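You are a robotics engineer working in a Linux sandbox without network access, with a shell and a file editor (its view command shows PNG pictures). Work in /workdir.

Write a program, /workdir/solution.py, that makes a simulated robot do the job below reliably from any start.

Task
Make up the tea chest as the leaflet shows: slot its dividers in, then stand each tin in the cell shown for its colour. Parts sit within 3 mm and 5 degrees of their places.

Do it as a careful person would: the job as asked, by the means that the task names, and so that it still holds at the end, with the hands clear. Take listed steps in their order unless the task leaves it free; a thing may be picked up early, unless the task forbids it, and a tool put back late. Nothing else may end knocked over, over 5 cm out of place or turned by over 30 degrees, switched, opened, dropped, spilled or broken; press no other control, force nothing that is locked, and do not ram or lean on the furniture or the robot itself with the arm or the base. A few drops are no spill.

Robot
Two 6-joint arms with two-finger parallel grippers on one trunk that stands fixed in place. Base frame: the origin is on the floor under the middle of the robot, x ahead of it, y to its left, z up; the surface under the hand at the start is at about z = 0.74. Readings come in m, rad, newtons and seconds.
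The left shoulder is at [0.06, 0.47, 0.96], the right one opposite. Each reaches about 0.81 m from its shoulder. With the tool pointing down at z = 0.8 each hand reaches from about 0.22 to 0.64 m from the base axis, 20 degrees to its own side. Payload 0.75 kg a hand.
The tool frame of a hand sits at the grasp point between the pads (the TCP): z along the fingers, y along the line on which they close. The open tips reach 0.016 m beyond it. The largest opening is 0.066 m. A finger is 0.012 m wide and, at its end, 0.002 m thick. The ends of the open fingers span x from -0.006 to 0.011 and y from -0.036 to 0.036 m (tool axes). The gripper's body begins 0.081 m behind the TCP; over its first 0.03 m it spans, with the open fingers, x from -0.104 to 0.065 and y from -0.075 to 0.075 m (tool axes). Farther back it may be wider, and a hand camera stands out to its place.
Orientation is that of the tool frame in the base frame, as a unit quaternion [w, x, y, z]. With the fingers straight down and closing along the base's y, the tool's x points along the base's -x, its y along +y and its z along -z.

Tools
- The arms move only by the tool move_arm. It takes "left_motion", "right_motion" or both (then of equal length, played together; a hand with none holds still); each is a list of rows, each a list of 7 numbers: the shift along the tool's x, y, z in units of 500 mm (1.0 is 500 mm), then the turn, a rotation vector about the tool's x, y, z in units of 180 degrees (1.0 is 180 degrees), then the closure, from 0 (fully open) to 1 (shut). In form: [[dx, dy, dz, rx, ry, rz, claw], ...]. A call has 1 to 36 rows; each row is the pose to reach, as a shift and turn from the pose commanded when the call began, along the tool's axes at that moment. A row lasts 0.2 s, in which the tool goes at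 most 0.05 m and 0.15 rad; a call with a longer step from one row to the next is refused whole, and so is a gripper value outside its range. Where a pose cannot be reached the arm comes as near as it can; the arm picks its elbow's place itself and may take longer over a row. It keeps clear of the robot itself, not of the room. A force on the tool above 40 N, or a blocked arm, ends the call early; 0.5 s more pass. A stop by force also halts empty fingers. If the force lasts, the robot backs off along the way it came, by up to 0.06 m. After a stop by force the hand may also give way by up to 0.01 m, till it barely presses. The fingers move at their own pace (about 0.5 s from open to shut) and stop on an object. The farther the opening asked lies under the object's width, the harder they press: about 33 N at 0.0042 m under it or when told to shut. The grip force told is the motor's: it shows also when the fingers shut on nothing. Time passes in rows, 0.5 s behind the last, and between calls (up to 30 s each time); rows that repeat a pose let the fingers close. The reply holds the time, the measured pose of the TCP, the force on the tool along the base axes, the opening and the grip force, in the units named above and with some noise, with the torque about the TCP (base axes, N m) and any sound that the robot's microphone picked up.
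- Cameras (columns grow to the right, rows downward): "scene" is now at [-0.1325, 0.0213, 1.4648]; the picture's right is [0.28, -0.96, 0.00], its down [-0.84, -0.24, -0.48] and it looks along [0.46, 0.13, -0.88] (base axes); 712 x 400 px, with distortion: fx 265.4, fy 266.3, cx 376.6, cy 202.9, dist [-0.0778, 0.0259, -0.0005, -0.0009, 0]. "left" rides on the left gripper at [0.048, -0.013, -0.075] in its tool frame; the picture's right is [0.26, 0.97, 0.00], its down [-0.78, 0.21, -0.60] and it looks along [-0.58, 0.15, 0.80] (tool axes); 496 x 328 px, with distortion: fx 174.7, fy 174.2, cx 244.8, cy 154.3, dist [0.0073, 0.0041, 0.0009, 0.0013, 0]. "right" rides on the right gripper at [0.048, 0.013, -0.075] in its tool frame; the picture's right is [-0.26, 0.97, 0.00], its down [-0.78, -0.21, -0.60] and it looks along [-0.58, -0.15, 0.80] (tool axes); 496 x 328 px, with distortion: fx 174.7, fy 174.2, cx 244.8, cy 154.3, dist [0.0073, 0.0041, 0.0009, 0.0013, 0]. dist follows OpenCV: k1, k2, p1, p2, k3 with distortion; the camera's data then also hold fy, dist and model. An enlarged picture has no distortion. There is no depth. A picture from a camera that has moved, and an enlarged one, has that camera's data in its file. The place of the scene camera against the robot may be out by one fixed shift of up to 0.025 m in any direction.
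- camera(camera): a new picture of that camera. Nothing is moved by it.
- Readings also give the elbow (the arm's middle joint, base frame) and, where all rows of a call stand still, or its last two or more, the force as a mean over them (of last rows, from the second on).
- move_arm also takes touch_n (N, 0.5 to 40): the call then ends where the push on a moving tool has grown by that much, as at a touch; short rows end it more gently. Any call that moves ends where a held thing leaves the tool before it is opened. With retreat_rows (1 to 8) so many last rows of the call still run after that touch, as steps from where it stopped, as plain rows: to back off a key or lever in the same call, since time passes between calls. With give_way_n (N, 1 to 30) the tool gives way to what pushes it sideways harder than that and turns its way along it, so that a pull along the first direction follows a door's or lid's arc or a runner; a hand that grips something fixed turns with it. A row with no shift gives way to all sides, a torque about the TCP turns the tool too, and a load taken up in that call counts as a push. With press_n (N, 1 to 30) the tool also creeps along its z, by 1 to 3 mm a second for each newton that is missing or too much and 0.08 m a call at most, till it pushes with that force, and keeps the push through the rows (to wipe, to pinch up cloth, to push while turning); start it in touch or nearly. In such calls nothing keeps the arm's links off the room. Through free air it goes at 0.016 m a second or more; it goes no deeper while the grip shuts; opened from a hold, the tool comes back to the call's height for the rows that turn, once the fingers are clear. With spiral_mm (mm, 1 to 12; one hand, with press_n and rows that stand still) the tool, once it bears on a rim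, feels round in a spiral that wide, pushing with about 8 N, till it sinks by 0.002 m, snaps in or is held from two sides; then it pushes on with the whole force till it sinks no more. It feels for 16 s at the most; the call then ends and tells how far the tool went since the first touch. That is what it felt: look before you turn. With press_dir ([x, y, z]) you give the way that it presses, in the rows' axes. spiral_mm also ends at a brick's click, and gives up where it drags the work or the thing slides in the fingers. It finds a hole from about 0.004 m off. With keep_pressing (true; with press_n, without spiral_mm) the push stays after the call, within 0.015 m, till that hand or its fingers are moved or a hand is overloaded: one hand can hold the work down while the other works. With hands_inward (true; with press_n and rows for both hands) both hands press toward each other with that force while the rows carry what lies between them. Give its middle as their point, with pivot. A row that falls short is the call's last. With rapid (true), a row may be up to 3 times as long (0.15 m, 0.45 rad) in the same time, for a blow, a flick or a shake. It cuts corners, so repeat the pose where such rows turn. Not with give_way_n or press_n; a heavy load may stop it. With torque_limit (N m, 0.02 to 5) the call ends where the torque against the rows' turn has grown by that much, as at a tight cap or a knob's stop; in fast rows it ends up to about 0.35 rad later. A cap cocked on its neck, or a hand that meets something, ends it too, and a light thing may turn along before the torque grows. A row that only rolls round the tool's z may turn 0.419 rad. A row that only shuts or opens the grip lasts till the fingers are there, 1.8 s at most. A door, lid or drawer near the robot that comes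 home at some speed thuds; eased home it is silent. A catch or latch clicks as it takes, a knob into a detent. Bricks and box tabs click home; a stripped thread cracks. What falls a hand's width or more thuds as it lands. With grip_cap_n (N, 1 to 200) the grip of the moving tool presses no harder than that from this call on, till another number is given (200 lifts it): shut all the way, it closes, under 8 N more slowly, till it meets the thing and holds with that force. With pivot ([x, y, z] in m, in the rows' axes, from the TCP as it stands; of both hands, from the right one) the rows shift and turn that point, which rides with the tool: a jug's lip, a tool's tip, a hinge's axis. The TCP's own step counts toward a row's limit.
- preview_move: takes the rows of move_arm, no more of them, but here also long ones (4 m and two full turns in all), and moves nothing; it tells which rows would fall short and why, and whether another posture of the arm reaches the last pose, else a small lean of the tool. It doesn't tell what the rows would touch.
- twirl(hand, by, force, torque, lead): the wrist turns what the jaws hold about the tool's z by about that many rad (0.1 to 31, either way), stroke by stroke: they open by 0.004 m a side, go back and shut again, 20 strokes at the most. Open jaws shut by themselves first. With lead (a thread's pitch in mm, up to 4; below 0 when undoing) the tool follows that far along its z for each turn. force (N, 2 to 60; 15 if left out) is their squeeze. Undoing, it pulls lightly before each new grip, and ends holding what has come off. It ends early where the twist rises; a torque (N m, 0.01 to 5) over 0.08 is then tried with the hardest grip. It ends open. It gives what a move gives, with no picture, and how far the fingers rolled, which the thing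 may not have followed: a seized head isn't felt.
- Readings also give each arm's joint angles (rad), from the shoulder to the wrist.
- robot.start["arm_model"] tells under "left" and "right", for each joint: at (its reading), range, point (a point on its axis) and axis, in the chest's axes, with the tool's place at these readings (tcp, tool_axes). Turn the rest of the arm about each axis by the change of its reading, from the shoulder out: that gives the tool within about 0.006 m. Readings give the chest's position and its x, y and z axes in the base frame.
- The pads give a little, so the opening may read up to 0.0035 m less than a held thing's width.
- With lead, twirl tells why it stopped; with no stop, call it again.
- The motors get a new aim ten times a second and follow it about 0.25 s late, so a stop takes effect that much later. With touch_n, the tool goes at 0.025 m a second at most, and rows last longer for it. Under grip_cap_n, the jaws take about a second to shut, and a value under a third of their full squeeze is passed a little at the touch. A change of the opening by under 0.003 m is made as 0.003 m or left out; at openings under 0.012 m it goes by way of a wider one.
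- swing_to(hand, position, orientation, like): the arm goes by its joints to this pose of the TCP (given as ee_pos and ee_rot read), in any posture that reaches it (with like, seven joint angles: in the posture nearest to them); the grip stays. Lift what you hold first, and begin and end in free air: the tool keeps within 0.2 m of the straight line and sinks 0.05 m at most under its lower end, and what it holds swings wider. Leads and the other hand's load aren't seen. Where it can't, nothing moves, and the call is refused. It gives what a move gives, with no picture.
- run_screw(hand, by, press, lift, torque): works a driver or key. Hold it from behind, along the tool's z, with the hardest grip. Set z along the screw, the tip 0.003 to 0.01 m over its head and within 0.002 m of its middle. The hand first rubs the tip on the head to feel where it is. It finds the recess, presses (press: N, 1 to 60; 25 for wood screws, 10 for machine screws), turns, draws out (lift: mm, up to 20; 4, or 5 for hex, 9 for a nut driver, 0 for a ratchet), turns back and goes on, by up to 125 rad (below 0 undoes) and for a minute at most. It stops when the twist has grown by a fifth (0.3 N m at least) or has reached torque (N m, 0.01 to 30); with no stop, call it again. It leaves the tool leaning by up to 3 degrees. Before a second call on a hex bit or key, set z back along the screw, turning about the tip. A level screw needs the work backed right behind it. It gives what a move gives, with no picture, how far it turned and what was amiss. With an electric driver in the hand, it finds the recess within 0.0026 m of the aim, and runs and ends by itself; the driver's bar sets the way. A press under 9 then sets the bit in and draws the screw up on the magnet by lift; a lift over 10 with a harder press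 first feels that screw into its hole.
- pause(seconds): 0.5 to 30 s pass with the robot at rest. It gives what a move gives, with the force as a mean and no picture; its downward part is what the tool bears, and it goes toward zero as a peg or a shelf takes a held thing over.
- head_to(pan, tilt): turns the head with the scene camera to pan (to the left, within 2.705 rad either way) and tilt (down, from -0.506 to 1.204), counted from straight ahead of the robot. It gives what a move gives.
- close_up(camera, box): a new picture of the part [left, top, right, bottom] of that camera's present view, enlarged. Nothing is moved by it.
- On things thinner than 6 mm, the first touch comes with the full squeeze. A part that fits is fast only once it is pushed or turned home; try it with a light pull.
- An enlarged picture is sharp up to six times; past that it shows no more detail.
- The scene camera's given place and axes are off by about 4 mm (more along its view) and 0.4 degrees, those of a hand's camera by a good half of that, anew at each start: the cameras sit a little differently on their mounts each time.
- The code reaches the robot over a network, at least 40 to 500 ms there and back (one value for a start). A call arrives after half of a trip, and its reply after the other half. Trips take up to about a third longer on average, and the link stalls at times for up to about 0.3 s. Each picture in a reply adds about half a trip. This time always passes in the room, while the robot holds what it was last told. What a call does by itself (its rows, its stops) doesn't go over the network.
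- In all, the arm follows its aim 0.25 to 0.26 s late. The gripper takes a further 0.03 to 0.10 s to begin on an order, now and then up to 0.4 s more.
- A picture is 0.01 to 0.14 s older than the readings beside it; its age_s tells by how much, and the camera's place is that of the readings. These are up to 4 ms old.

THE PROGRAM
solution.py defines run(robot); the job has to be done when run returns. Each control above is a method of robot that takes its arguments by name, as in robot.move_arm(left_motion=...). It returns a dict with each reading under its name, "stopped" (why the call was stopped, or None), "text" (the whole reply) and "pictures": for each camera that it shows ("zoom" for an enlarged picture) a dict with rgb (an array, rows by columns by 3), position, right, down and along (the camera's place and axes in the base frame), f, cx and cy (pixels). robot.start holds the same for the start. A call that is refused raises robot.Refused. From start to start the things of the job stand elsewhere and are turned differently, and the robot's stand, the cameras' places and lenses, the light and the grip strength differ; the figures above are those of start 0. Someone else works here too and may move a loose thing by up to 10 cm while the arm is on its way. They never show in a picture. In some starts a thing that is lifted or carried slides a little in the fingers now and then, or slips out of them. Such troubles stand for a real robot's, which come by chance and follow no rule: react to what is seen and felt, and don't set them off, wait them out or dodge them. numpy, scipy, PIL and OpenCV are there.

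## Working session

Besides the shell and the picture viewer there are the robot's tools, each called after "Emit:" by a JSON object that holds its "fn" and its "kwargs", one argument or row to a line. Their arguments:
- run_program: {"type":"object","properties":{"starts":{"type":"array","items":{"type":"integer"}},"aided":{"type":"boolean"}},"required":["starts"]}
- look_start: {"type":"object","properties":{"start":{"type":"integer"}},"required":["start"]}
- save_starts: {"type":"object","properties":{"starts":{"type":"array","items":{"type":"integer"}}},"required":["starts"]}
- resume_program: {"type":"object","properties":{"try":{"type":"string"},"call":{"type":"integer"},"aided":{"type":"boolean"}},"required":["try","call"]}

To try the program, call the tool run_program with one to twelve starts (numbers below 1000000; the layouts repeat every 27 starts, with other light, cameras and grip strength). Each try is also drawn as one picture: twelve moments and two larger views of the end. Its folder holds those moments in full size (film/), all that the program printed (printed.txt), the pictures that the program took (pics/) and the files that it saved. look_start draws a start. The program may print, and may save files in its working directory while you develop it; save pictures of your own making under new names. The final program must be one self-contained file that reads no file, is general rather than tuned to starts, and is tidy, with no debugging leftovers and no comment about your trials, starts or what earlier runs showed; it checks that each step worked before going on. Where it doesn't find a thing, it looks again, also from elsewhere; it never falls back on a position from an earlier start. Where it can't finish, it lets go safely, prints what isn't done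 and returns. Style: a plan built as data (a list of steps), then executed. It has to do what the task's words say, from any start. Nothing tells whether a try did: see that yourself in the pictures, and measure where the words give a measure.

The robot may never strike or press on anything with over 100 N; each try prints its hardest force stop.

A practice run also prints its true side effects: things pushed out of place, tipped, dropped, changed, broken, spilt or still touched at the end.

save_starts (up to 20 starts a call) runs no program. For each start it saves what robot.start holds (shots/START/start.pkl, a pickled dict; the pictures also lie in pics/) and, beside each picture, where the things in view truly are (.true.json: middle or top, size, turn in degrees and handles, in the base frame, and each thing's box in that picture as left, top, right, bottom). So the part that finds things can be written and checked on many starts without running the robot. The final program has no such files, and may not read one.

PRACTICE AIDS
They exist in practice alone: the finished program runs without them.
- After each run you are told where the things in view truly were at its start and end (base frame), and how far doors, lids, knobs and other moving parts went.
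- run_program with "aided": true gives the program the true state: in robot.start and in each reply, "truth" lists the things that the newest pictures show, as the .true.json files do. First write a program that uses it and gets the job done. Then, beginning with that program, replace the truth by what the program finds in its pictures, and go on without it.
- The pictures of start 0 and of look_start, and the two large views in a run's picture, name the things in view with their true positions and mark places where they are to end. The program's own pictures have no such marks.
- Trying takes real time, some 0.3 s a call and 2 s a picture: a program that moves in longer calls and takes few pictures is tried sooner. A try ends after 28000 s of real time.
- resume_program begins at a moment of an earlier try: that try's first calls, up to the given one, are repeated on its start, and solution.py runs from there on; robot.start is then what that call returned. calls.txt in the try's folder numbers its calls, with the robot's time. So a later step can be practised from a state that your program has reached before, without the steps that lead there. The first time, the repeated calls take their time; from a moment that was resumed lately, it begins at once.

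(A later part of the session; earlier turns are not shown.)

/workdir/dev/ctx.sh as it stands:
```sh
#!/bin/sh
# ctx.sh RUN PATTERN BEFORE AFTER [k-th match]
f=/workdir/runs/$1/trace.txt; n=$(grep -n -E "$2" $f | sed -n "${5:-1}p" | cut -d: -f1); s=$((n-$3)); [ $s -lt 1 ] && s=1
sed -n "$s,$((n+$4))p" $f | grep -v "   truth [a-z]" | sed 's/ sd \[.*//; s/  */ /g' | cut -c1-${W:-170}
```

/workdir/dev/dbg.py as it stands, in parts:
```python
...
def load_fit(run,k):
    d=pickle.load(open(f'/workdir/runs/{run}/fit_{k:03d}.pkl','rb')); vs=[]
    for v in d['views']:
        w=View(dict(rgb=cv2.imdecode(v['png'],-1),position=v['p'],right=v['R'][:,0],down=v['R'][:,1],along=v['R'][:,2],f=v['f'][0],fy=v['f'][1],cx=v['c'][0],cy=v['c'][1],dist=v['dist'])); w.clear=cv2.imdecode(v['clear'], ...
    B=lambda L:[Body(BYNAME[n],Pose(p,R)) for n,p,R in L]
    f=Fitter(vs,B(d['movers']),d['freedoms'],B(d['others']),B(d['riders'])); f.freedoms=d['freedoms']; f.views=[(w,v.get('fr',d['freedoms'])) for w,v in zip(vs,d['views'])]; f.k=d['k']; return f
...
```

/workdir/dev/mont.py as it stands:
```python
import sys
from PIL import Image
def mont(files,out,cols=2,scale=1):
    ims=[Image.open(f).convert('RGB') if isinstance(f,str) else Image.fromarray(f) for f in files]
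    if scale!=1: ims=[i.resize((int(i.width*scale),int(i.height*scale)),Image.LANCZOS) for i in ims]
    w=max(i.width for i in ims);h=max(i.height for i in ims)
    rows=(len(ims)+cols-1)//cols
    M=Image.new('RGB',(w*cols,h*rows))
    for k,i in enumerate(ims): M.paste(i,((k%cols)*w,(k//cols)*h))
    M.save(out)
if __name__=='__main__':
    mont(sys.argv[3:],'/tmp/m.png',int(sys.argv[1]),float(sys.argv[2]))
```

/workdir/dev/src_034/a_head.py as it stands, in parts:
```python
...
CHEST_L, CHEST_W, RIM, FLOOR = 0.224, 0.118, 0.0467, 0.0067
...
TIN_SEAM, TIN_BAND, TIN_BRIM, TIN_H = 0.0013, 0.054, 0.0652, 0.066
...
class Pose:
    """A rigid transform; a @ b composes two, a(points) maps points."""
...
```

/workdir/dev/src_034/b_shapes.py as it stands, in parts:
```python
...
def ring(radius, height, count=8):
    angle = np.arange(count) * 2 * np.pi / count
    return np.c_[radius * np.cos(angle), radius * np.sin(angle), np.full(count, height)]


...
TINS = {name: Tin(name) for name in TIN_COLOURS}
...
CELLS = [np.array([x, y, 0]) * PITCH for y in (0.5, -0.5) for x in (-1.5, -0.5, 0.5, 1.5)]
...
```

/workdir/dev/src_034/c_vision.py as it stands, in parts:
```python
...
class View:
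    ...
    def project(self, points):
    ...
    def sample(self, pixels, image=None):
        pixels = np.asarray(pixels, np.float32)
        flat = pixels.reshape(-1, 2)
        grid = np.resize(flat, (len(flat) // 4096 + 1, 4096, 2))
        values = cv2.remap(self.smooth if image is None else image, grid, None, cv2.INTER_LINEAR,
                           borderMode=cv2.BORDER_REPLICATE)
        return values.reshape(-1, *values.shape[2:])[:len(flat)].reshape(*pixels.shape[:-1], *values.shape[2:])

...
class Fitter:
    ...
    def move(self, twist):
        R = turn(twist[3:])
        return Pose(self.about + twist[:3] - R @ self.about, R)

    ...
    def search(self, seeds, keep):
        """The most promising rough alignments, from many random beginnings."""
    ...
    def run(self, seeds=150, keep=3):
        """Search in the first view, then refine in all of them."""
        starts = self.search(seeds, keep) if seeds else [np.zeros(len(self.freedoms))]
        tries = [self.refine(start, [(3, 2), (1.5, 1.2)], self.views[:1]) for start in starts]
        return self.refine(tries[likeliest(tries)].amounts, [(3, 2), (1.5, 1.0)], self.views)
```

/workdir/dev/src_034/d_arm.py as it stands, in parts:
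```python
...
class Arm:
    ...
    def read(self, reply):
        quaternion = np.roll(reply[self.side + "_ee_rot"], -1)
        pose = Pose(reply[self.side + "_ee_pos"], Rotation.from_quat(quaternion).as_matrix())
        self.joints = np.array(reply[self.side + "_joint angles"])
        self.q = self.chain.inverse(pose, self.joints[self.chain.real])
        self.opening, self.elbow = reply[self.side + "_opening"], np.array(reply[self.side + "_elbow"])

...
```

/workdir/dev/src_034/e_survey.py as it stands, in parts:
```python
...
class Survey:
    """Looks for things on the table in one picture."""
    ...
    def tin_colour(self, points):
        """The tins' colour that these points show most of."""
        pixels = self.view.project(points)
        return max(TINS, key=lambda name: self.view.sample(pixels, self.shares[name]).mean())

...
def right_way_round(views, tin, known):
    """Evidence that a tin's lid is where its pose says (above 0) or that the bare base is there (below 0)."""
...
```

```bash
cd /workdir && cat src/e_survey.py; free -m; nproc; ls -la runs/034_start63/pics | tail -8
```

```text
# ---------------------------------------------------------------- finding things by their colours

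GRID_STEP = 0.003
GRID = np.stack(np.meshgrid(np.arange(0.09, 0.90, GRID_STEP), np.arange(-0.63, 0.66, GRID_STEP), [TABLE],
                            indexing="ij"), -1)[:, :, 0]
PALETTE = {"grey": GREY, "bamboo": BAMBOO, "walnut": WALNUT, "slate": SLATE, **TIN_COLOURS}
PANEL_MIDDLE, PANEL_SCALE = np.array([0.1353, 0.063, 0]), 0.55

UNSEEN = 0.25

Found = namedtuple("Found", "score pose")


def tone(colour):
    """Redness and blueness against green, and brightness, as logarithms."""
    level = np.log(colour)
    return np.stack([level[..., 0] - level[..., 1], level[..., 2] - level[..., 1], level[..., 1]], -1)


def unlikeness(tones, colour):
    """How far the tones are from a colour in light or shade, in squared likely deviations."""
    wanted = tone(np.array(colour))
    strength, hue = np.linalg.norm(wanted[:2]), np.arctan2(wanted[1], wanted[0])
    off = tones[..., :2] - wanted[:2]
    along = off @ [np.cos(hue), np.sin(hue)] / (0.022 + 0.27 * strength)
    across = off @ [-np.sin(hue), np.cos(hue)] / (0.022 + 0.09 * strength)
    shade = 0.08 if colour == GREY else 0.25
    return along ** 2 + across ** 2 + ((tones[..., 2] - wanted[2] + shade) / (0.15 + shade)) ** 2


def frame(half_x, half_y, height):
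    """Points round a rectangle."""
    return np.array([(x * half_x, y * half_y, height) for x in np.linspace(-1, 1, 7) for y in np.linspace(-1, 1, 4)
                     if abs(x) == 1 or abs(y) == 1])


class Survey:
    """Looks for things on the table in one picture."""

    def __init__(self, view):
        self.view = view
        table = view.project(GRID[60:190:4, 40:390:4].reshape(-1, 3))
        seen = view.shows(table)
        white = np.median(view.sample(table[seen]) if seen.any() else view.smooth.reshape(-1, 3), axis=0)
        self.tones = tone((view.smooth + 4) / (white + 4))
        odds = {name: np.exp(-0.5 * unlikeness(self.tones, colour)) for name, colour in PALETTE.items()}
        total = sum(odds.values()) + 0.002
        self.shares = {name: np.float32(odd / total * view.clear) for name, odd in odds.items()}
        self.shares["black"] = self.shares["black"] + 0.5 * self.shares["slate"]
        self.shares["brown"] = self.shares["walnut"] + self.shares["orange"] + 0.002 / total
        self.shares["ink"] = 1 - self.shares["grey"]
        self.pixels = {}

    def tin_colour(self, points):
        """The tins' colour that these points show most of."""
        pixels = self.view.project(points)
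        return max(TINS, key=lambda name: self.view.sample(pixels, self.shares[name]).mean())

    def scan(self, name, inside, outside, yaws=(0.0,), allowed=True):
        """The place where that colour shows at the inside points and not at the outside ones."""
        image = (self.shares[name] * self.view.clear).astype(np.float32)
        points = np.vstack([inside, outside])
        weights = np.r_[np.full(len(inside), 1 / len(inside)), np.full(len(outside), -1 / len(outside))]
        heights = np.round(points[:, 2] / 0.002).astype(int)
        layers = {}
        for height in set(heights):
            if height not in self.pixels:
                self.pixels[height] = self.view.project(GRID + Z * height * 0.002).astype(np.float32)
            layers[height] = np.pad(cv2.remap(image, self.pixels[height], None, cv2.INTER_LINEAR), 100)
        best = Found(-1.0, None)
        for yaw in yaws:
            total = np.zeros(GRID.shape[:2], np.float32)
            steps = np.round(points @ turn(Z * yaw).T / GRID_STEP).astype(int) + 100
            for (i, j, _), height, weight in zip(steps, heights, weights):
                total += np.float32(weight) * layers[height][i:i + len(total), j:j + total.shape[1]]
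            total = cv2.GaussianBlur(total, (0, 0), 0.8) * allowed
            index = np.unravel_index(total.argmax(), total.shape)
            if total[index] > best.score:
                best = Found(total[index], Pose(GRID[index], turn(Z * yaw)))
        return best

    def chest(self):
        a, b = CHEST_L / 2, CHEST_W / 2
        inside = np.vstack([frame(a - 0.005, b - 0.005, height) for height in (RIM, 0.004)])
        outside = np.vstack([frame(a + 0.007, b + 0.007, height) for height in (RIM, 0)])
        return self.scan("bamboo", inside, outside, np.arange(0, 180, 3) * DEG)

    def stand(self, dividers, yaws, allowed):
        inside, outside = [], []
        for shape, pose in dividers:
            half = shape.length / 2
            inside.append(pose([(x * (half - 0.005), 0, z) for x in np.linspace(-1, 1, 6) for z in (0.022, 0.034)]))
            outside.append(pose([(x * (half + 0.009), 0, z) for x in (-1, 1) for z in (0.022, 0.034)]))
            outside.append(pose([(x * half, 0, BOARD_H + 0.006) for x in (-0.8, 0, 0.8)]))
        if not inside:
            return self.scan("slate", frame(0.037, 0.062, STAND_H), frame(0.058, 0.083, STAND_H / 2), yaws, allowed)
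        return self.scan("walnut", np.vstack(inside), np.vstack(outside), yaws, allowed)

    def tin(self, colour, allowed):
        inside = np.vstack([ring(0.017, TIN_H), ring(0.013, 0.044, 4), ring(0.013, 0.022, 4), ring(0.013, 0.004, 4)])
        return self.scan(colour, inside, ring(0.033, TIN_H, 12), allowed=allowed)

    @cached_property
    def edges(self):
        """For each of eight directions, how clearly an edge across it shows at or beside each pixel."""
        down, right = np.gradient(self.view.smooth, axis=(0, 1))
        slopes = np.array([np.linalg.norm(np.cos(angle) * right + np.sin(angle) * down, axis=2)
                           for angle in np.arange(8) * np.pi / 8])
        contrast = np.maximum(slopes - np.roll(slopes, 4, 0), 0) / (self.view.smooth.mean(2) + 40)
        return gaussian_filter(contrast ** 2 / (contrast ** 2 + 0.04 ** 2), (0, 1.2, 1.2))

    def leaflet(self):
        a, b = PANEL_SCALE * CHEST_L / 2, PANEL_SCALE * CHEST_W / 2
        figures = [(x + dx, y - dx / 3, 0) for x, y in ((-0.136, 0.192), (-0.136, 0.075), (0, 0.066))
                   for dx in (-0.033, 0, 0.033)]
        paper = [(x, y, 0) for x in (-0.206, -0.071) for y in (0.075, 0.11, 0.16, 0.22)]
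        inside = np.vstack([PANEL_MIDDLE + frame(a - 0.004, b - 0.004, 0), figures])
        outside = np.vstack([PANEL_MIDDLE + frame(a + 0.006, b + 0.006, 0), paper])
        return self.scan("ink", SHEET(inside), SHEET(outside), np.arange(-140, -39, 2.5) * DEG)

    def layout(self, leaflet):
        """The colour that the leaflet's view from above shows in each cell, and how well they all match."""
        discs = [leaflet(SHEET(PANEL_MIDDLE + PANEL_SCALE * cell + ring(0.005, 0))) for cell in CELLS]
        tones = np.median(self.view.sample(self.view.project(discs), self.tones.astype(np.float32)), axis=1)
        inks = np.array([tone(np.array(colour)) for colour in TIN_COLOURS.values()]) - [0, 0, 0.35]
        misses = np.linalg.norm((tones[:, None] - inks) * [1, 0.6, 0.4], axis=2)
        cells, chosen = linear_sum_assignment(misses)
        return [list(TIN_COLOURS)[k] for k in chosen], misses[cells, chosen].max()


class Tracker:
    """Looks for one part in one picture, by its outline and its colour."""

    MARGIN = 200

    def __init__(self, survey, shape, known=(), before=None):
        """Colour counts only where no known body passes for it; what an earlier picture showed too counts less."""
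        self.view = view = survey.view
        self.shape, rays = shape, view.rays(3)
        face = cast(view.pose.p, rays.reshape(-1, 3), known)[1].reshape(rays.shape[:2])
        telling = np.array([1] + [body.shape is not LEAFLET and body.shape.shade != shape.shade for body in known])
        telling = cv2.resize(telling[face // FACES].astype(np.float32), tuple(view.size))
        edges = survey.edges
        if before:
            news = view.news(before)
            telling = np.maximum(0.3 * telling, news)
            edges = edges * np.maximum(0.5, cv2.dilate(news, np.ones((9, 9))))
        self.colour = cv2.blur(np.float32(survey.shares[shape.shade] * telling), (3, 3)) * view.clear
        layers = np.where(view.clear, [*edges, self.colour], UNSEEN)
        self.layers = np.pad(np.float32(layers), [(0, 0)] + [(self.MARGIN,) * 2] * 2, constant_values=UNSEEN)

    def patches(self):
        """Points over the table where the biggest patches of the part's colour are."""
        view, eye, rays = self.view, self.view.pose.p, self.view.rays()
        points = eye + rays * ((TABLE + 0.04 - eye[2]) / np.minimum(rays[..., 2:], -0.1))
        colour = self.colour * (points[..., 0] > 0.1) * (points[..., 0] < 0.8) * (np.abs(points[..., 1]) < 0.7)
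        mass = cv2.GaussianBlur(colour, (0, 0), 0.008 * view.f[0] / (eye[2] - TABLE))
        for _ in range(3):
            index = np.unravel_index(mass.argmax(), mass.shape)
            if mass[index] < 0.1:
                return
            point = points[index]
            for _ in range(4):
                near = np.linalg.norm(points - point, axis=2) < self.shape.radius + 0.01
                point = np.average(points[near], axis=0, weights=colour[near] ** 2 + 1e-6)
            mass[near] = mass[index] = colour[near] = 0
            yield point

    def sweep(self, pose, reach):
        """How well the picture shows the part within reach of a pose, and the pose shifted across the view to there."""
        view, eye, centre = self.view, self.view.pose.p, pose(self.shape.centre)
        scale = view.f[0] / max(view.pose.inv()(centre)[2], 0.05)
        corners = cv2.convexHull(view.project(pose(self.shape.hull)).astype(np.float32))[:, 0]
        sides = np.roll(corners, -1, 0) - corners
        run = np.r_[0, np.cumsum(np.linalg.norm(sides, axis=1))]
        side, share = np.divmod(np.interp(np.arange(48) / 48 * run[-1], run, np.arange(len(run))), 1)
        side = side.astype(int)
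        rim, out = corners[side] + share[:, None] * sides[side], unit(sides[side][:, ::-1] * [1, -1])
        area = np.maximum(self.shape.skin[:, 1] @ pose.R.T @ unit(eye - centre), 0)
        probes = np.vstack([rim, rim + out * (1.5 + 0.003 * scale), view.project(pose(self.shape.skin[area > 0, 0]))])
        layer = np.r_[np.round(np.arctan2(out[:, 1], out[:, 0]) * 8 / np.pi) % 8, np.full(len(probes) - 48, 8)].astype(int)
        weights = np.r_[np.full(48, 1 / 48), np.full(48, -0.6 / 48), 0.6 * area[area > 0] / (area.sum() + 0.1)]
        half, stride = int(min(reach * scale, self.MARGIN / 2)) + 1, int(scale * 0.001) + 1
        windows = sliding_window_view(self.layers, (2 * half + 1,) * 2, axis=(1, 2))[..., ::stride, ::stride]
        column, row = np.clip(np.round(probes) + self.MARGIN - half, 0, np.array(windows.shape[2:0:-1]) - 1).astype(int).T
        total = np.tensordot(weights.astype(np.float32), windows[layer, row, column], 1)
        down, right = np.array(np.unravel_index(total.argmax(), total.shape)) * stride - half
        return Found(total.max(), pose.shifted(view.pose.R @ [right, down, 0] / scale))

    def lowered(self, pose, height):
        """The pose slid along the line of sight till the part's lowest point is that high over the table."""
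        ray = pose(self.shape.centre) - self.view.pose.p
        return pose.shifted(ray / ray[2] * (TABLE + height - pose(self.shape.hull)[:, 2].min()))


def distinct(shape, finds, count):
    """The best few of the finds whose poses differ."""
    chosen = []
    for _, pose in sorted(finds, key=lambda find: -find.score):
        hull = cKDTree(pose(shape.hull))
        if all(hull.query(other(shape.hull))[0].max() > 0.009 for other in chosen):
            chosen.append(pose)
        if len(chosen) == count:
            break
    return chosen


def likely_poses(trackers, point):
    """Poses of a part near a point: its attitude is searched for in the first picture, its height in the others."""
    first, shape = trackers[0], trackers[0].shape
    finds = [first.sweep(Pose(point - R @ shape.centre, R), 0.04) for R in shape.attitudes]
    poses = [first.lowered(pose, height) for pose in distinct(shape, finds, 40) for height in np.arange(20) * 0.004]
    return distinct(shape, [Found(sum(each.sweep(pose, 0.002).score for each in trackers), pose) for pose in poses], 5)


def laid_down(shape, pose):
    """The nearest pose in which a part rests on the table; a lying tin is rolled till its y is level."""
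    if isinstance(shape, Tin) and abs(pose.R[2, 2]) < 0.98:
        pose = spun(pose, np.arctan2(pose.R[2, 1], pose.R[2, 0]))
    upward = pose.R[:, np.abs(pose.R[2]).argmax()]
    slant = np.cross(upward, Z) * np.sign(upward[2])
    laid = pose.turned(unit(slant) * np.arcsin(np.linalg.norm(slant)), pose(shape.centre))
    return laid.shifted(Z * (TABLE - laid(shape.hull)[:, 2].min()))


def end_for_end(shape, pose):
    return pose.turned(pose.R[:, 0] * np.pi, pose(shape.centre))


def right_way_round(views, tin, known):
    """Evidence that a tin's lid is where its pose says (above 0) or that the bare base is there (below 0)."""
    steps, evidence = np.linspace(-0.011, 0.011, 15), 0.0
    for view in views:
        eye = view.pose.p
        side = np.sign(tin.inv()(eye)[2] - TIN_H / 2)
        points = tin(np.stack(np.meshgrid(steps, steps, TIN_H / 2 * (1 + side)), -1).reshape(-1, 3))
        pixels, rays, reach = view.project(points), unit(points - eye), np.linalg.norm(points - eye, axis=1)
        detail = -side * (rays @ tin.R[:, 2] / reach).mean() * view.f[0] * MM
        if detail > 0.15 and (view.shows(pixels) & (cast(eye, rays, known)[0] > reach - 2 * MM)).mean() > 0.9:
            shade = np.log(view.sample(pixels)[:, 1] + 4).reshape(len(steps), -1)
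            lettering = np.abs(shade - gaussian_filter(shade, 1.5, mode="nearest"))[2:-2, 2:-2].mean()
            evidence += side * detail * np.clip(lettering / 0.012 - 1, -1, 1)
    return evidence


def resting_pose(trackers, poses, known):
    """How a part lies, worked out from these rough poses, and how well the pictures bear that out."""
    shape, views = trackers[0].shape, [tracker.view for tracker in trackers]

    def fitted(pose, play=anywhere):
        blurs = [slides(*np.eye(3) * 1.5 * MM)] * len(views)
        freedoms, *sways = apart([play(pose(shape.centre), 0.003, 5 * DEG)] + blurs)
        fit = Fitter(views, [Body(shape, pose)], freedoms, known, sways=sways).run()
        shown = trackers[0].sweep(fit.move @ pose, 0.003).score
        return Found(fit.score * fit.count / (fit.count + 25) + 0.3 * shown, fit.move @ pose)

    def best(finds):
        return max(finds, key=lambda find: find.score)

    found = best([fitted(pose) for pose in poses])
    for _ in range(2):
        found = best([fitted(found.pose), fitted(end_for_end(shape, found.pose))])
    if isinstance(shape, Tin) and right_way_round(views, found.pose, known) < -0.03:
        found = fitted(end_for_end(shape, found.pose))
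    laid = fitted(trackers[0].lowered(laid_down(shape, found.pose), 0), along_table)
    if found.pose(shape.hull)[:, 2].min() < TABLE + 0.004:
        return laid
    sunk = clearance(laid.pose(0.9 * shape.hull + 0.1 * shape.centre), known) <= 0
    return found if sunk or found.score > laid.score + 0.1 else laid
               total        used        free      shared  buff/cache   available
Mem:            3984         428        3034          13         817        3556
Swap:              0           0           0
2
-rw-r--r-- 1 agent agent    275 Jan  1  1970 402_right.json
-rw-r--r-- 1 agent agent 256350 Jan  1  1970 402_right.png
-rw-r--r-- 1 agent agent    275 Jan  1  1970 404_right.json
-rw-r--r-- 1 agent agent 262048 Jan  1  1970 404_right.png
-rw-r--r-- 1 agent agent    188 Jan  1  1970 407_zoom.json
-rw-r--r-- 1 agent agent 371142 Jan  1  1970 407_zoom.png
-rw-r--r-- 1 agent agent    184 Jan  1  1970 408_zoom.json
-rw-r--r-- 1 agent agent 334351 Jan  1  1970 408_zoom.png
```

```bash
cd /workdir && grep -n "\[660 1213s\] TROUBLE" runs/034_start66/trace.txt | head -1; sh dev/ctx.sh 034_start66 "black tin does not stand" 42 22 | cut -c1-190
```

```text
1209:[660 1213s] TROUBLE the black tin does not stand in its cell
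[638 1179s] LOWER left 
[638 1179s] OBSERVE left 
[640 1179s] fit276 chest v1 sc 0.82 n 622 d [0.11 0.03 0.32] [-0.14 -0.04 0.03]
[640 1179s] fit277 chest v1 sc 0.88 n 154 d [ 0.63 0.58 -0.49] [ 0. -0.07 0.01]
[640 1179s] fit278 cream v2 sc 0.69 n 201 d [-0.21 -0.35 0.15] [-0.27 0.07 -0.03]
[640 1179s] hold: pad in part [ 2.79 0.12 48.76] lat -0.12 roll,yaw [0.27 0.02] lean -10.21
[640 1179s] TRUE [0.486, 0.19, 0.871] 75.0 1 mine [487.34 195.27 872.1 ] rel [-0.3 0.22 0.68]
[641 1184s] l n7 free err [-0.28 0.64 -0.45] [0.34 0.3 0.02] dq [ 0.2 3.2 -4.9 -3.8 9. 3.3] z 118.9 op 44.2
[642 1186s] l n3 free err [-1.08 0.06 -1.27] [-0.03 -0.01 -0.33] dq [ 0.6 -0.9 6.3 1.6 -5.2 -6.6] z 111.0 op 44.2
[643 1188s] l n5 cont err [ 0.26 -0.39 0.44] [ 0.04 -0.04 0.06] dq [ 0.9 0.3 -2.3 -1.6 1.3 2.9] z 101.8 op 44.2
[643 1188s] PRESS_HOME left 
[644 1190s] l n3 cont err [-0.37 -0.35 -0.07] [ 0.02 -0.05 -0.13] dq [ 1.2 -0.4 1.1 -0.6 -1. -1. ] z 92.9 op 44.2
[645 1192s] l n3 cont err [ 0.85 -0.84 0.91] [ 0.01 -0.04 -0.16] dq [ 0.7 1.8 -6.8 -0.8 4.7 -1.1] z 85.5 op 44.2
[646 1193s] l n3 cont err [-0.16 -0.23 1.03] [-0.02 0.12 -0.29] dq [-0.3 -0.6 -3. 2. 5.9 -5.6] z 78.6 op 44.2
[647 1194s] l n3 cont err [-0.14 0.37 0.23] [ 0.03 0.24 -0.15] dq [-1.3 0.9 -2.9 1.9 6.4 -4.3] z 72.5 op 44.2
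[647 1194s] OBSERVE left 
[649 1194s] fit279 chest v1 sc 0.73 n 713 d [-0. -0.02 0.07] [-0.03 -0. -0.02]
[649 1194s] fit280 chest v1 sc 0.54 n 153 d [ 0.08 -0.38 -0.22] [ 0.04 -0. 0.01]
[649 1194s] fit281 cream v2 sc 0.71 n 131 d [-0.43 -0.32 0.16] [-0.26 0.28 -0.03]
[649 1194s] hold: pad in part [ 2.99 0.1 48.62] lat -0.1 roll,yaw [0.26 0.02] lean -10.49
[649 1194s] TRUE [0.484, 0.19, 0.784] 75.0 0 mine [485.69 195.51 784.69] rel [-0.16 0.37 0.38]
[649 1194s] CENTRE left 
[650 1198s] l n1 cont err [-0.54 -0.9 -0.93] [0.09 0.29 0.35] dq [ 2.1 4. -4.3 -0.5 4.5 9.2] z 72.1 op 44.2
[651 1200s] l n3 cont err [ 0.12 -0.63 1.26] [-0.04 0.1 0.25] dq [ 0.7 -0.7 -3.7 0.3 5.1 5.7] z 68.8 op 44.2
[651 1200s] centred [ 0.64 -0.16 0.76]
[651 1200s] LET_GO left
[653 1204s] l n6 cont err [ 2. -0.73 0.08] [-0.04 0.04 0.09] dq [ -1.1 6.2 -11.5 0.4 5.5 1. ] z 92.5 op 54.1
[654 1206s] l n3 free err [0.76 0.08 0.91] [ 0.15 -0.09 0.29] dq [ 0.6 0.1 -3.8 -4.7 2.7 8.1] z 123.4 op 54.1
[654 1206s] CONFIRM left cream tin
[656 1207s] fit282 chest v1 sc 0.77 n 174 d [ 0.87 0.54 -0.06] [0.03 0.04 0.05]
[656 1207s] fit283 cream v1 sc 0.69 n 114 d [-0.56 -1.6 0.12] [ 0.04 0.03 -0. ]
[656 1207s] INSPECT 
[656 1207s] SURVEY
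[657 1213s] l n20 free err [-0.82 0.13 2.25] [ 0.26 -0.41 -0.37] dq [-0.9 -7.2 -2.6 -1.3 1.4 -7.5] z 341.9 op 66.0
[658 1213s] scan bamboo 0.27 [474. 114.] 63
[658 1213s] fit284 chest v1 sc 0.90 n 153 d [-1.11 0.12 -0.2 ] [-0.01 0.03 0.16]
[659 1213s] fit285 chest v1 sc 0.81 n 715 d [-0.86 0.18 0.4 ] [-0.15 -0.06 0.08]
[660 1213s] scan ink 0.76 [642. 132.] -95
[660 1213s] scan slate 0.73 [465. 372.] -92
[660 1213s] errs {'chest': (4,), 'stand': (7,)}
[660 1213s] mine chest [472.84 112.38 740. ] 63.2 {'leaflet': [642, 132, 740], 'stand': [465, 372, 740]}
[660 1213s] REVIEW black tin
[660 1213s] TROUBLE the black tin does not stand in its cell
[660 1213s] REVIEW blue tin
[660 1213s] fit286 blue v1 sc 0.88 n 130 d [0.61 0.74 0.01] [ 0.02 0.06 -0. ]
[660 1213s] REVIEW cream tin
[660 1213s] fit287 cream v1 sc 0.79 n 133 d [-0.17 -1.73 0.02] [0.1 0.01 0. ]
[660 1213s] REVIEW green tin
[660 1213s] fit288 green v1 sc 0.89 n 144 d [ 0.53 -0.75 0.04] [ 0.02 -0.03 -0. ]
[660 1213s] REVIEW orange tin
[660 1213s] fit289 orange v1 sc 0.69 n 130 d [ 0.72 -0.38 0.01] [ 0.04 0.04 -0. ]
[660 1213s] REVIEW purple tin
[660 1213s] fit290 purple v1 sc 0.84 n 123 d [1.25 0.25 0. ] [ 0.04 0.06 -0. ]
[660 1213s] REVIEW red tin
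[660 1213s] fit291 red v1 sc 0.88 n 134 d [ 1.11 -1.02 0.03] [ 0.06 -0.03 -0. ]
[660 1213s] REVIEW yellow tin
[660 1213s] fit292 yellow v1 sc 0.75 n 139 d [-0.35 -0.78 0.02] [ 0.05 -0.02 0. ]
[660 1213s] fitted 11
[660 1213s] PUT_IN black tin
[660 1213s] SURVEY
[661 1213s] scan bamboo 0.28 [474. 114.] 63
[661 1213s] fit293 chest v1 sc 0.90 n 152 d [-1.09 0.14 -0.16] [-0.01 0.03 0.16]
[662 1213s] fit294 chest v1 sc 0.81 n 715 d [-0.89 0.16 0.37] [-0.14 -0.05 0.07]
[663 1213s] scan ink 0.76 [642. 132.] -95
[663 1213s] scan black 0.23 [219. 558.] 0
```

```bash
cd /workdir && cat dev/dbg.py; cat dev/trace.py | head -120; grep -n "^6[56][0-9] " runs/034_start66/calls.txt | tail -14
```

```text
import sys,glob,pickle,json,os
import numpy as np, cv2
sys.path.insert(0,'/workdir/dev')
from mont import mont
np.set_printoptions(precision=2,suppress=True,linewidth=200)
_src=''.join(open(f).read() for f in sorted(glob.glob('/workdir/src/*.py')))
open('/tmp/_sol.py','w').write(_src)
exec(compile(_src,'/tmp/_sol.py','exec'))
def qpose(r,h):
    q=r[h+'_ee_rot']; return Pose(r[h+'_ee_pos'],Rotation.from_quat([q[1],q[2],q[3],q[0]]).as_matrix())
def overlay(v,movers,others=(),sc=2,im=None,col=(0,255,0),gamma=1):
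    if im is None:
        im=(255*(cv2.resize(v.rgb,None,fx=sc,fy=sc,interpolation=cv2.INTER_CUBIC)/255)**gamma).astype(np.uint8)
        cs,_=cv2.findContours(cv2.resize(v.clear,None,fx=sc,fy=sc,interpolation=cv2.INTER_NEAREST),cv2.RETR_LIST,cv2.CHAIN_APPROX_NONE)
        cv2.drawContours(im,cs,-1,(255,0,255),1)
    if len(movers):
        for u in visible_edges(v,movers,others,3.0)[1]:
            cv2.circle(im,(int(((u[0]+.5)*sc-.5)*8),int(((u[1]+.5)*sc-.5)*8)),6,col,-1,cv2.LINE_AA,3)
    return im

def truth_bodies(truth):
    out={}
    k=0
    for t in truth:
        n=t['name'];c=t['centre'];y=t['yaw']*DEG
        if 'chest' in n: out['chest']=Body(CHEST,on_table(*c[:2],y))
        elif 'stand' in n: out['stand']=Body(STAND,on_table(*c[:2],y))
        elif 'long' in n: out['long']=Body(LONG,on_table(*c[:2],y,c[2]-.76))
        elif 'short' in n: out[f'short{k}']=Body(SHORT,on_table(*c[:2],y,c[2]-.76));k+=1
        elif 'tin' in n and n.split()[0] in TINS: out[n.split()[0]]=Body(TINS[n.split()[0]],on_table(*c[:2]))
    return out

BYNAME=dict(TINS, chest=CHEST, stand=STAND, long=LONG, short=SHORT, plate=PLATE.shape, leaflet=LEAFLET)
def load_fit(run,k):
    d=pickle.load(open(f'/workdir/runs/{run}/fit_{k:03d}.pkl','rb')); vs=[]
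    for v in d['views']:
        w=View(dict(rgb=cv2.imdecode(v['png'],-1),position=v['p'],right=v['R'][:,0],down=v['R'][:,1],along=v['R'][:,2],f=v['f'][0],fy=v['f'][1],cx=v['c'][0],cy=v['c'][1],dist=v['dist'])); w.clear=cv2.imdecode(v['clear'],-1); vs.append(w)
    B=lambda L:[Body(BYNAME[n],Pose(p,R)) for n,p,R in L]
    f=Fitter(vs,B(d['movers']),d['freedoms'],B(d['others']),B(d['riders'])); f.freedoms=d['freedoms']; f.views=[(w,v.get('fr',d['freedoms'])) for w,v in zip(vs,d['views'])]; f.k=d['k']; return f
def load_pic(p):
    j=json.load(open(p+'.json')); j['rgb']=cv2.imread(p+'.png')[...,::-1].copy(); return View(j)
import pickle as _pk, traceback as _tb, os as _os, time as _time
np.set_printoptions(precision=2, suppress=True, linewidth=200)
_LOG = []; _F = None; _N = [0]; _T = [0, 0]; _MOVES = []; _TR = [[]]
def _say(*a):
    print(f'[{_N[0]} {_T[0]:.0f}s]', *a, file=_F, flush=True)
class _Proxy:
    def __init__(s, r): s.r = r; s.start = r.start; s.Refused = r.Refused
    def __getattr__(s, n):
        def f(**k):
            _N[0] += 1
            r = getattr(s.r, n)(**k); _T[0] = r.get('time_s', _T[0])
            _LOG.append((n, k, {a: b for a, b in r.items() if a != 'pictures'}))
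            if r.get('truth'): _TR[0] = r['truth']
            if r.get('stopped'): _say('STOPPED', n, r['stopped'])
            if 'sound' in r.get('text', '').lower() or 'heard' in r.get('text', '').lower(): _say('SOUND', [l for l in r['text'].split('\n') if 'sound' in l.lower() or 'heard' in l.lower()])
            return r
        return f
def _overlay(v, movers, others):
    sc = 2
    im = (255 * (cv2.resize(v.rgb, None, fx=sc, fy=sc, interpolation=cv2.INTER_CUBIC) / 255) ** .8).astype(np.uint8)
    cs, _ = cv2.findContours(cv2.resize(v.clear, None, fx=sc, fy=sc, interpolation=cv2.INTER_NEAREST), cv2.RETR_LIST, cv2.CHAIN_APPROX_NONE)
    cv2.drawContours(im, cs, -1, (255, 0, 255), 1)
    for u in visible_edges(v, movers, others, 3.0)[1]:
        cv2.circle(im, (int(((u[0] + .5) * sc - .5) * 8), int(((u[1] + .5) * sc - .5) * 8)), 6, (0, 255, 0), -1, cv2.LINE_AA, 3)
    return im
_NAMES = {id(v): k for k, v in dict(TINS, chest=CHEST, stand=STAND, long=LONG, short=SHORT, plate=PLATE.shape, leaflet=LEAFLET).items()}
_run0 = Fitter.run
def _frun(s, *a, **k):
    f = _run0(s, *a, **k); p = s.movers[0].pose; sh = s.movers[0].shape
    nm = _NAMES[id(sh)]
    _T[1] += 1
    for i, (v, fr) in enumerate(s.views):
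        m = s.move(f.amounts @ fr); cv2.imwrite(f'fit_{_T[1]:03d}_{i}.jpg', _overlay(v, moved(s.movers, m), s.others + moved(s.riders, m))[..., ::-1], [1, 85])
    _nm = lambda bs: [(_NAMES[id(b.shape)], b.pose.p, b.pose.R) for b in bs if id(b.shape) in _NAMES]
    _pk.dump(dict(views=[dict(png=cv2.imencode('.png', v.rgb)[1], clear=cv2.imencode('.png', v.clear)[1], p=v.pose.p, R=v.pose.R, f=v.f, c=v.c, dist=v.dist, fr=fr) for v, fr in s.views],
                  movers=_nm(s.movers), others=_nm(s.others), riders=_nm(s.riders), freedoms=s.freedoms, k=k), open(f'fit_{_T[1]:03d}.pkl', 'wb'))
    _say(f'  fit{_T[1]} {nm} v{len(s.views)} sc {f.score:.2f} n {f.count} d', (f.move(p.p) - p.p) @ p.R * 1e3, turn_vector(f.move.R) @ p.R / DEG)
    return f
Fitter.run = _frun
_play0 = Arm.play
def _play(s, path, free=True):
    q0, l0 = s.q.copy(), (s.sag.copy(), s.friction.copy())
    _play0(s, path, free)
    _MOVES.append((s.side, q0, np.array(path), s.aim.copy(), s.q.copy(), free, s.held, l0))
    g = s.chain.forward(path[-1] + s.offsets)[0]; t = s.tool
    _say(f'    {s.side[0]} n{len(path)} {"free" if free else "cont"} err', (t.p - g.p) * 1e3, turn_vector(t.R @ g.R.T) / DEG, 'dq', np.round((s.q - path[-1]) * 1e3, 1), 'z %.1f op %.1f' % ((t.p[2] - TABLE) * 1e3, s.opening * 1e3))
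Arm.play = _play
def _wrap(cls, n):
    f0 = getattr(cls, n)
    def f(s, *a, **k):
        _say(n.upper(), *[x if isinstance(x, str) else getattr(x, 'side', '') if not isinstance(x, Leg) else f'{x.arm.side} cost {x.cost:.1f} lean {np.degrees(np.arccos(min(1,-x.hold.R[2,2]))):.0f} grip {x.hold.inv()(PAD)*1e3} back {x.back}' for x in a])
        try: r = f0(s, *a, **k)
        except Trouble as e:
            if not hasattr(e, 'said'): _say('TROUBLE', e); e.said = 1
            raise
        if n == 'take_bearings': _say('offsets', [a.offsets * 1e3 for a in s.arms], 'mounts', [(a.mount.p - MOUNTS[a.side].p) * 1e3 for a in s.arms], 'chest', s.chest.p * 1e3, s.chest.yaw / DEG, 'mend', (s.mend(s.chest.p) - s.chest.p) * 1e3, turn_vector(s.mend.R) / DEG)
        if n in ('observe', 'check_hold'):
            h = a[0].hold; _say('hold: pad in part', h.inv()(PAD) * 1e3, 'lat', round(h(h.inv()(PAD) * [1, 0, 1])[1] * 1e3, 2), 'roll,yaw', h.R[[2, 0], 1] / DEG, 'lean', round(np.arctan2(h.R[0, 2], -h.R[2, 2]) / DEG, 2))
            for t in _TR[0]:
                me = (a[0].tool @ h)(SHAPES[a[0].held].centre)
                if a[0].held.split()[-2] in t['name'] and np.linalg.norm(me - t['centre']) < .025:
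                    c = [u for u in _TR[0] if 'chest' in u['name']]
                    rel = ((r @ a[1].inv()).inv()(me) - on_table(*c[0]['centre'][:2], c[0]['yaw'] * DEG).inv()(t['centre'])) * 1e3 if c and n == 'observe' else None
                    _say('   TRUE', t['centre'], t['yaw'], t['tilt'], 'mine', me * 1e3, 'rel', rel)
        if n == 'survey':
            tr = {t['name'].replace(' tea', ''): t for t in _TR[0]}; tr.update({w: t for t in _TR[0] for w in ('stand', 'chest', 'leaflet') if w in t['name']})
            _say('   errs', {k.split()[0]: (int(round(1e3 * np.hypot(*(p.p[:2] - tr[k]['centre'][:2])))), *([int(tr[k]['tilt'])] if tr[k]['tilt'] > 4 and k != 'leaflet' else [])) for k, p in [('chest', s.chest)] + [(k, b.pose) for k, b in s.loose.items()] if k in tr})
            _say('   mine chest', s.chest.p * 1e3, round(s.chest.yaw / DEG, 1), {k: (b.pose.p * 1e3).round().astype(int).tolist() for k, b in s.loose.items()})
        if n == 'centre': _say('centred', (a[1].inv()((a[0].tool @ a[0].hold)(Tin.centre)) - Tin.centre) * 1e3)
        if n == 'examine':
            b = s.loose[a[0]]; _say('found', b.pose(b.shape.centre) * 1e3, 'tilt', round(b.pose.tilt / DEG), 'axis', b.pose.R[:, 2], [(t['centre'], t['tilt']) for t in _TR[0] if a[0].split()[-2] in t['name'] and (t['tilt'] > 3 or 'tin' in t['name'])])
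        if n == 'inspect': _say('fitted', len(s.fitted))
        if n == 'observe' and a[0].held in DIVIDERS:
            pl = r; P = a[0].tool @ a[0].hold
            if P.R[:, 0] @ pl.R[:, 0] < 0: pl = spun(pl, np.pi)
            c = X * np.sign(a[0].hold.inv()(PAD)[0]) * SHAPES[a[0].held].length / 2; e = (pl.inv() @ P)([c, -c])
            f = lambda v: 'gap %.1f lat %.1f depth %.1f' % ((abs(c[0]) + .0005 - abs(v[0])) * 1e3, v[1] * 1e3, (BOARD_H - v[2]) * 1e3)
            _say('ENDS near', f(e[0]), '| far', f(e[1]))
        if n == 'reconcile': _say('miss', round(r, 2))
        return r
    setattr(cls, n, f)
for _n in 'take_bearings read_leaflet reconcile survey locate search examine review centre lift take hand_over close_on check_hold observe press_home slot lower set_down put_aside release_at confirm let_go recover shift_chest put_in inspect stand_down post_watcher'.split():
    if hasattr(Job, _n): _wrap(Job, _n)
_re = lambda st: st._replace(action=getattr(Job, st.action.__name__))
PREPARATION = [_re(st) for st in PREPARATION]; STAGES = [(a, _re(b)) for a, b in STAGES]; STAND_DOWN = _re(STAND_DOWN)
_scan0 = Survey.scan
def _scan(s, name, *a, **k):
    f = _scan0(s, name, *a, **k); _say('    scan', name, round(float(f.score), 2), (f.pose.p[:2] * 1e3).round(), round(f.pose.yaw / DEG)); return f
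Survey.scan = _scan
_real_run = run
def run(robot):
    global _F
    _F = open('trace.txt', 'w'); t0 = _time.time()
    try: _real_run(_Proxy(robot))
    except Exception:
        _say(_tb.format_exc()); print(_tb.format_exc()[-300:])
    finally:
        _say('END real', round(_time.time() - t0)); _pk.dump((_LOG, _MOVES), open('log2.pkl', 'wb'))
656:656 1207.4 s camera
657:657 1212.9 s move_arm
658:658 1213.3 s close_up
659:659 1214.4 s close_up
660:660 1216.1 s close_up
661:661 1218.4 s close_up
662:662 1219.8 s close_up
663:663 1220.9 s close_up
664:664 1222.5 s close_up
665:665 1228.4 s move_arm
666:666 1228.8 s camera
667:667 1232.8 s move_arm
668:668 1233.1 s camera
669:669 1237.6 s move_arm
```

```bash
cd /workdir && cat > /tmp/t.py <<'E'
import sys; sys.path.insert(0,'dev')
from dbg import *
f=load_fit('034_start66',285); v=f.views[0][0]
f0=load_fit('034_start66',284); v0=f0.views[0][0]
print(v.rgb.shape, v0.rgb.shape)
a=cv2.resize(v.rgb,None,fx=1.5,fy=1.5,interpolation=cv2.INTER_CUBIC); b=cv2.resize(v0.rgb,None,fx=1.5,fy=1.5,interpolation=cv2.INTER_CUBIC)
cv2.imwrite('/tmp/m.png',np.vstack([a,b])[...,::-1])
r=f.run(); ch=r.move@f.movers[0].pose
s=Survey(v0); r0=f0.run(); ch0=r0.move@f0.movers[0].pose
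for c in CELLS:
    pl=Pose(c+Z*FLOOR)
    px=v0.project((ch0@pl)(ring(0.012,TIN_H)))
    print(c, s.tin_colour((ch0@pl)(ring(0.012,TIN_H))), round(right_way_round([v],ch@pl,[]),3), {k:round(float(v0.sample(px,s.shares[k]).mean()),2) for k in s.shares if v0.sample(px,s.shares[k]).mean()>.05}, np.median(v0.sample(px,s.tones.astype(np.float32)),axis=0))
E
python /tmp/t.py
```

```text
(398, 712, 3) (398, 712, 3)
[-0.08  0.03  0.  ] green 1.481 {'green': 0.95, 'ink': 1.0} [-0.62 -0.4  -0.22]
[-0.03  0.03  0.  ] yellow 1.42 {'yellow': 0.61, 'brown': 0.39, 'ink': 1.0} [ 0.22 -2.27  0.05]
[0.03 0.03 0.  ] red 1.354 {'red': 0.96, 'ink': 1.0} [ 0.93 -0.09 -0.93]
[0.08 0.03 0.  ] cream 1.285 {'cream': 0.96, 'ink': 1.0} [ 0.04 -0.1   0.23]
[-0.08 -0.03  0.  ] blue 1.384 {'blue': 0.86, 'brown': 0.14, 'ink': 1.0} [-0.39  0.57 -0.56]
[-0.03 -0.03  0.  ] black 1.33 {'walnut': 0.13, 'black': 0.35, 'cream': 0.33, 'brown': 0.17, 'ink': 0.98} [ 0.02 -0.04 -0.97]
[ 0.03 -0.03  0.  ] orange 1.272 {'orange': 0.86, 'brown': 0.98, 'ink': 1.0} [ 0.52 -0.45 -0.21]
[ 0.08 -0.03  0.  ] purple 1.212 {'purple': 0.99, 'ink': 1.0} [ 0.32  0.54 -0.62]
```

View /tmp/m.png

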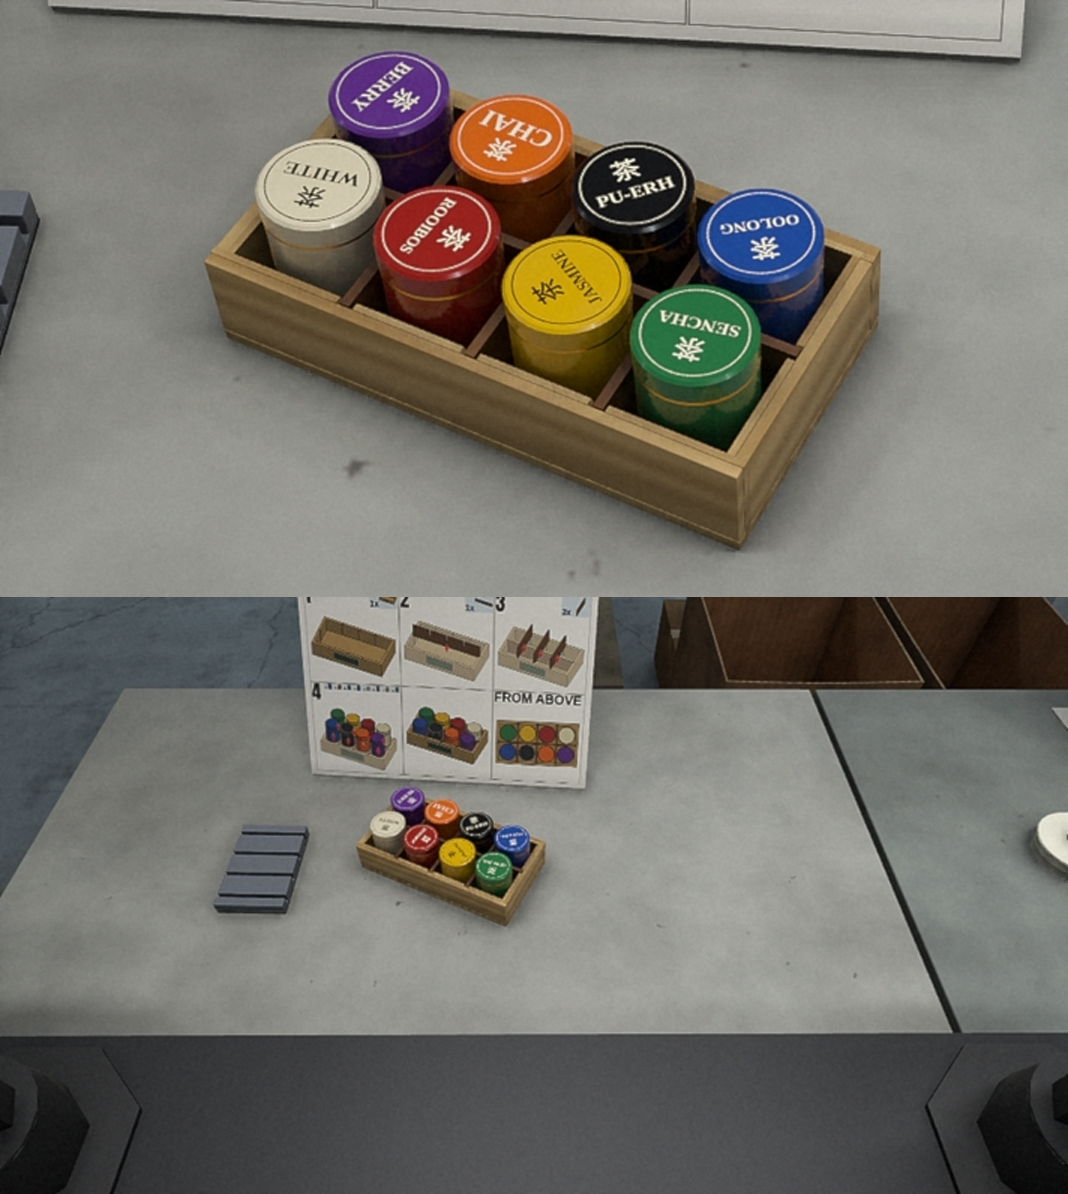

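```bash
cd /workdir && cat > dev/lids.py <<'E'
import sys,re; sys.path.insert(0,'dev')
from dbg import *
rows=[]
LAY='green yellow red cream blue black orange purple'.split()
for d in sorted(sum([glob.glob(f'runs/{p}*') for p in sys.argv[1:]],[])):
    L=open(d+'/trace.txt').read().split('\n'); run=os.path.basename(d)
    idx=[i for i,l in enumerate(L) if 'INSPECT' in l and any('REVIEW green' in m for m in L[i:i+40])]
    for i in idx[:1]:
        ks=[int(re.search(r'fit(\d+)',m).group(1)) for m in L[i:i+12] if re.search(r'fit\d+ chest',m)][:2]
        f0,f=load_fit(run,ks[0]),load_fit(run,ks[1]); v0,v=f0.views[0][0],f.views[0][0]
        ch=f.run().move@f.movers[0].pose
        s0,s=Survey(v0),Survey(v); out=[]
        for c,n in zip(CELLS,LAY):
            pl=ch@Pose(c+Z*FLOOR); m=[]
            for sv,pts in ((s0,ring(0.012,TIN_H)),(s,np.vstack([ring(r,TIN_H,24) for r in (0.008,0.012,0.016)])),(s,ring(0.0165,TIN_H,24))):
                px=sv.view.project(pl(pts)); sh={k:sv.view.sample(px,sv.shares[k]).mean() for k in TINS}
                m.append(sh[n]-max(x for k,x in sh.items() if k!=n))
            out.append(m+[right_way_round([v],pl,[])])
        out=np.array(out); print(run,' | '.join(f'{out[:,j].min():.2f} {LAY[out[:,j].argmin()]}' for j in range(4)),flush=True)
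E
python dev/lids.py 029 034 033
```

```text
029_start16 0.39 black | -0.26 orange | -0.44 orange | 1.70 green
029_start27 0.10 black | 0.16 orange | -0.10 orange | 1.02 green
029_start28 0.26 black | -0.29 orange | -0.61 orange | 1.79 purple
029_start29 0.06 cream | -0.25 orange | -0.29 orange | 1.55 green
029_start30 0.38 orange | -0.44 orange | -0.60 orange | 1.63 purple
029_start31 0.17 black | 0.14 black | 0.14 blue | 1.15 cream
029_start32 0.18 black | 0.11 black | 0.14 orange | 1.06 purple
029_start34 0.49 black | -0.05 orange | -0.03 orange | 1.68 purple
029_start35 0.30 black | 0.20 black | -0.06 orange | 1.13 purple
029_start36 0.24 black | 0.08 orange | -0.10 orange | 1.42 cream
029_start38 0.40 black | 0.08 orange | 0.02 blue | 1.37 green
029_start39 0.01 black | 0.18 orange | -0.08 orange | 1.22 purple
033_start12 0.15 black | 0.07 orange | -0.26 orange | 1.19 purple
033_start15 -0.09 blue | -0.20 blue | -0.13 blue | 1.29 green
033_start16 -0.11 red | -0.34 orange | -0.62 orange | 1.69 green
033_start27 -0.05 black | 0.17 black | 0.15 orange | 1.02 green
033_start3 -0.09 yellow | -0.16 orange | -0.42 orange | 1.59 purple
033_start5 -0.27 purple | -0.21 red | -0.19 red | 1.05 purple
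033_start6 0.48 black | -0.12 orange | -0.07 orange | 1.31 purple
033_start9 -0.10 green | -0.08 green | -0.07 green | 1.38 cream
034_start59 0.22 black | 0.14 black | 0.06 blue | 1.06 purple
034_start60 0.23 black | -0.22 orange | -0.49 orange | 1.35 purple
034_start61 0.20 black | 0.05 orange | -0.23 orange | 1.45 purple
034_start62 0.27 black | 0.14 orange | -0.20 orange | 1.16 purple
034_start64 0.42 black | -0.10 orange | -0.25 orange | 1.55 green
034_start65 0.40 black | -0.10 orange | -0.37 orange | 1.43 green
034_start66 -0.02 black | 0.11 orange | -0.18 orange | 1.21 purple
034_start67 0.07 black | 0.15 black | 0.12 orange | 1.08 purple
034_start68 0.22 black | -0.89 black | -0.98 black | 1.94 cream
034_start69 0.33 black | -0.16 orange | -0.18 orange | 1.54 green
034_start70 0.36 black | -0.34 orange | -0.62 orange | 1.66 green
```

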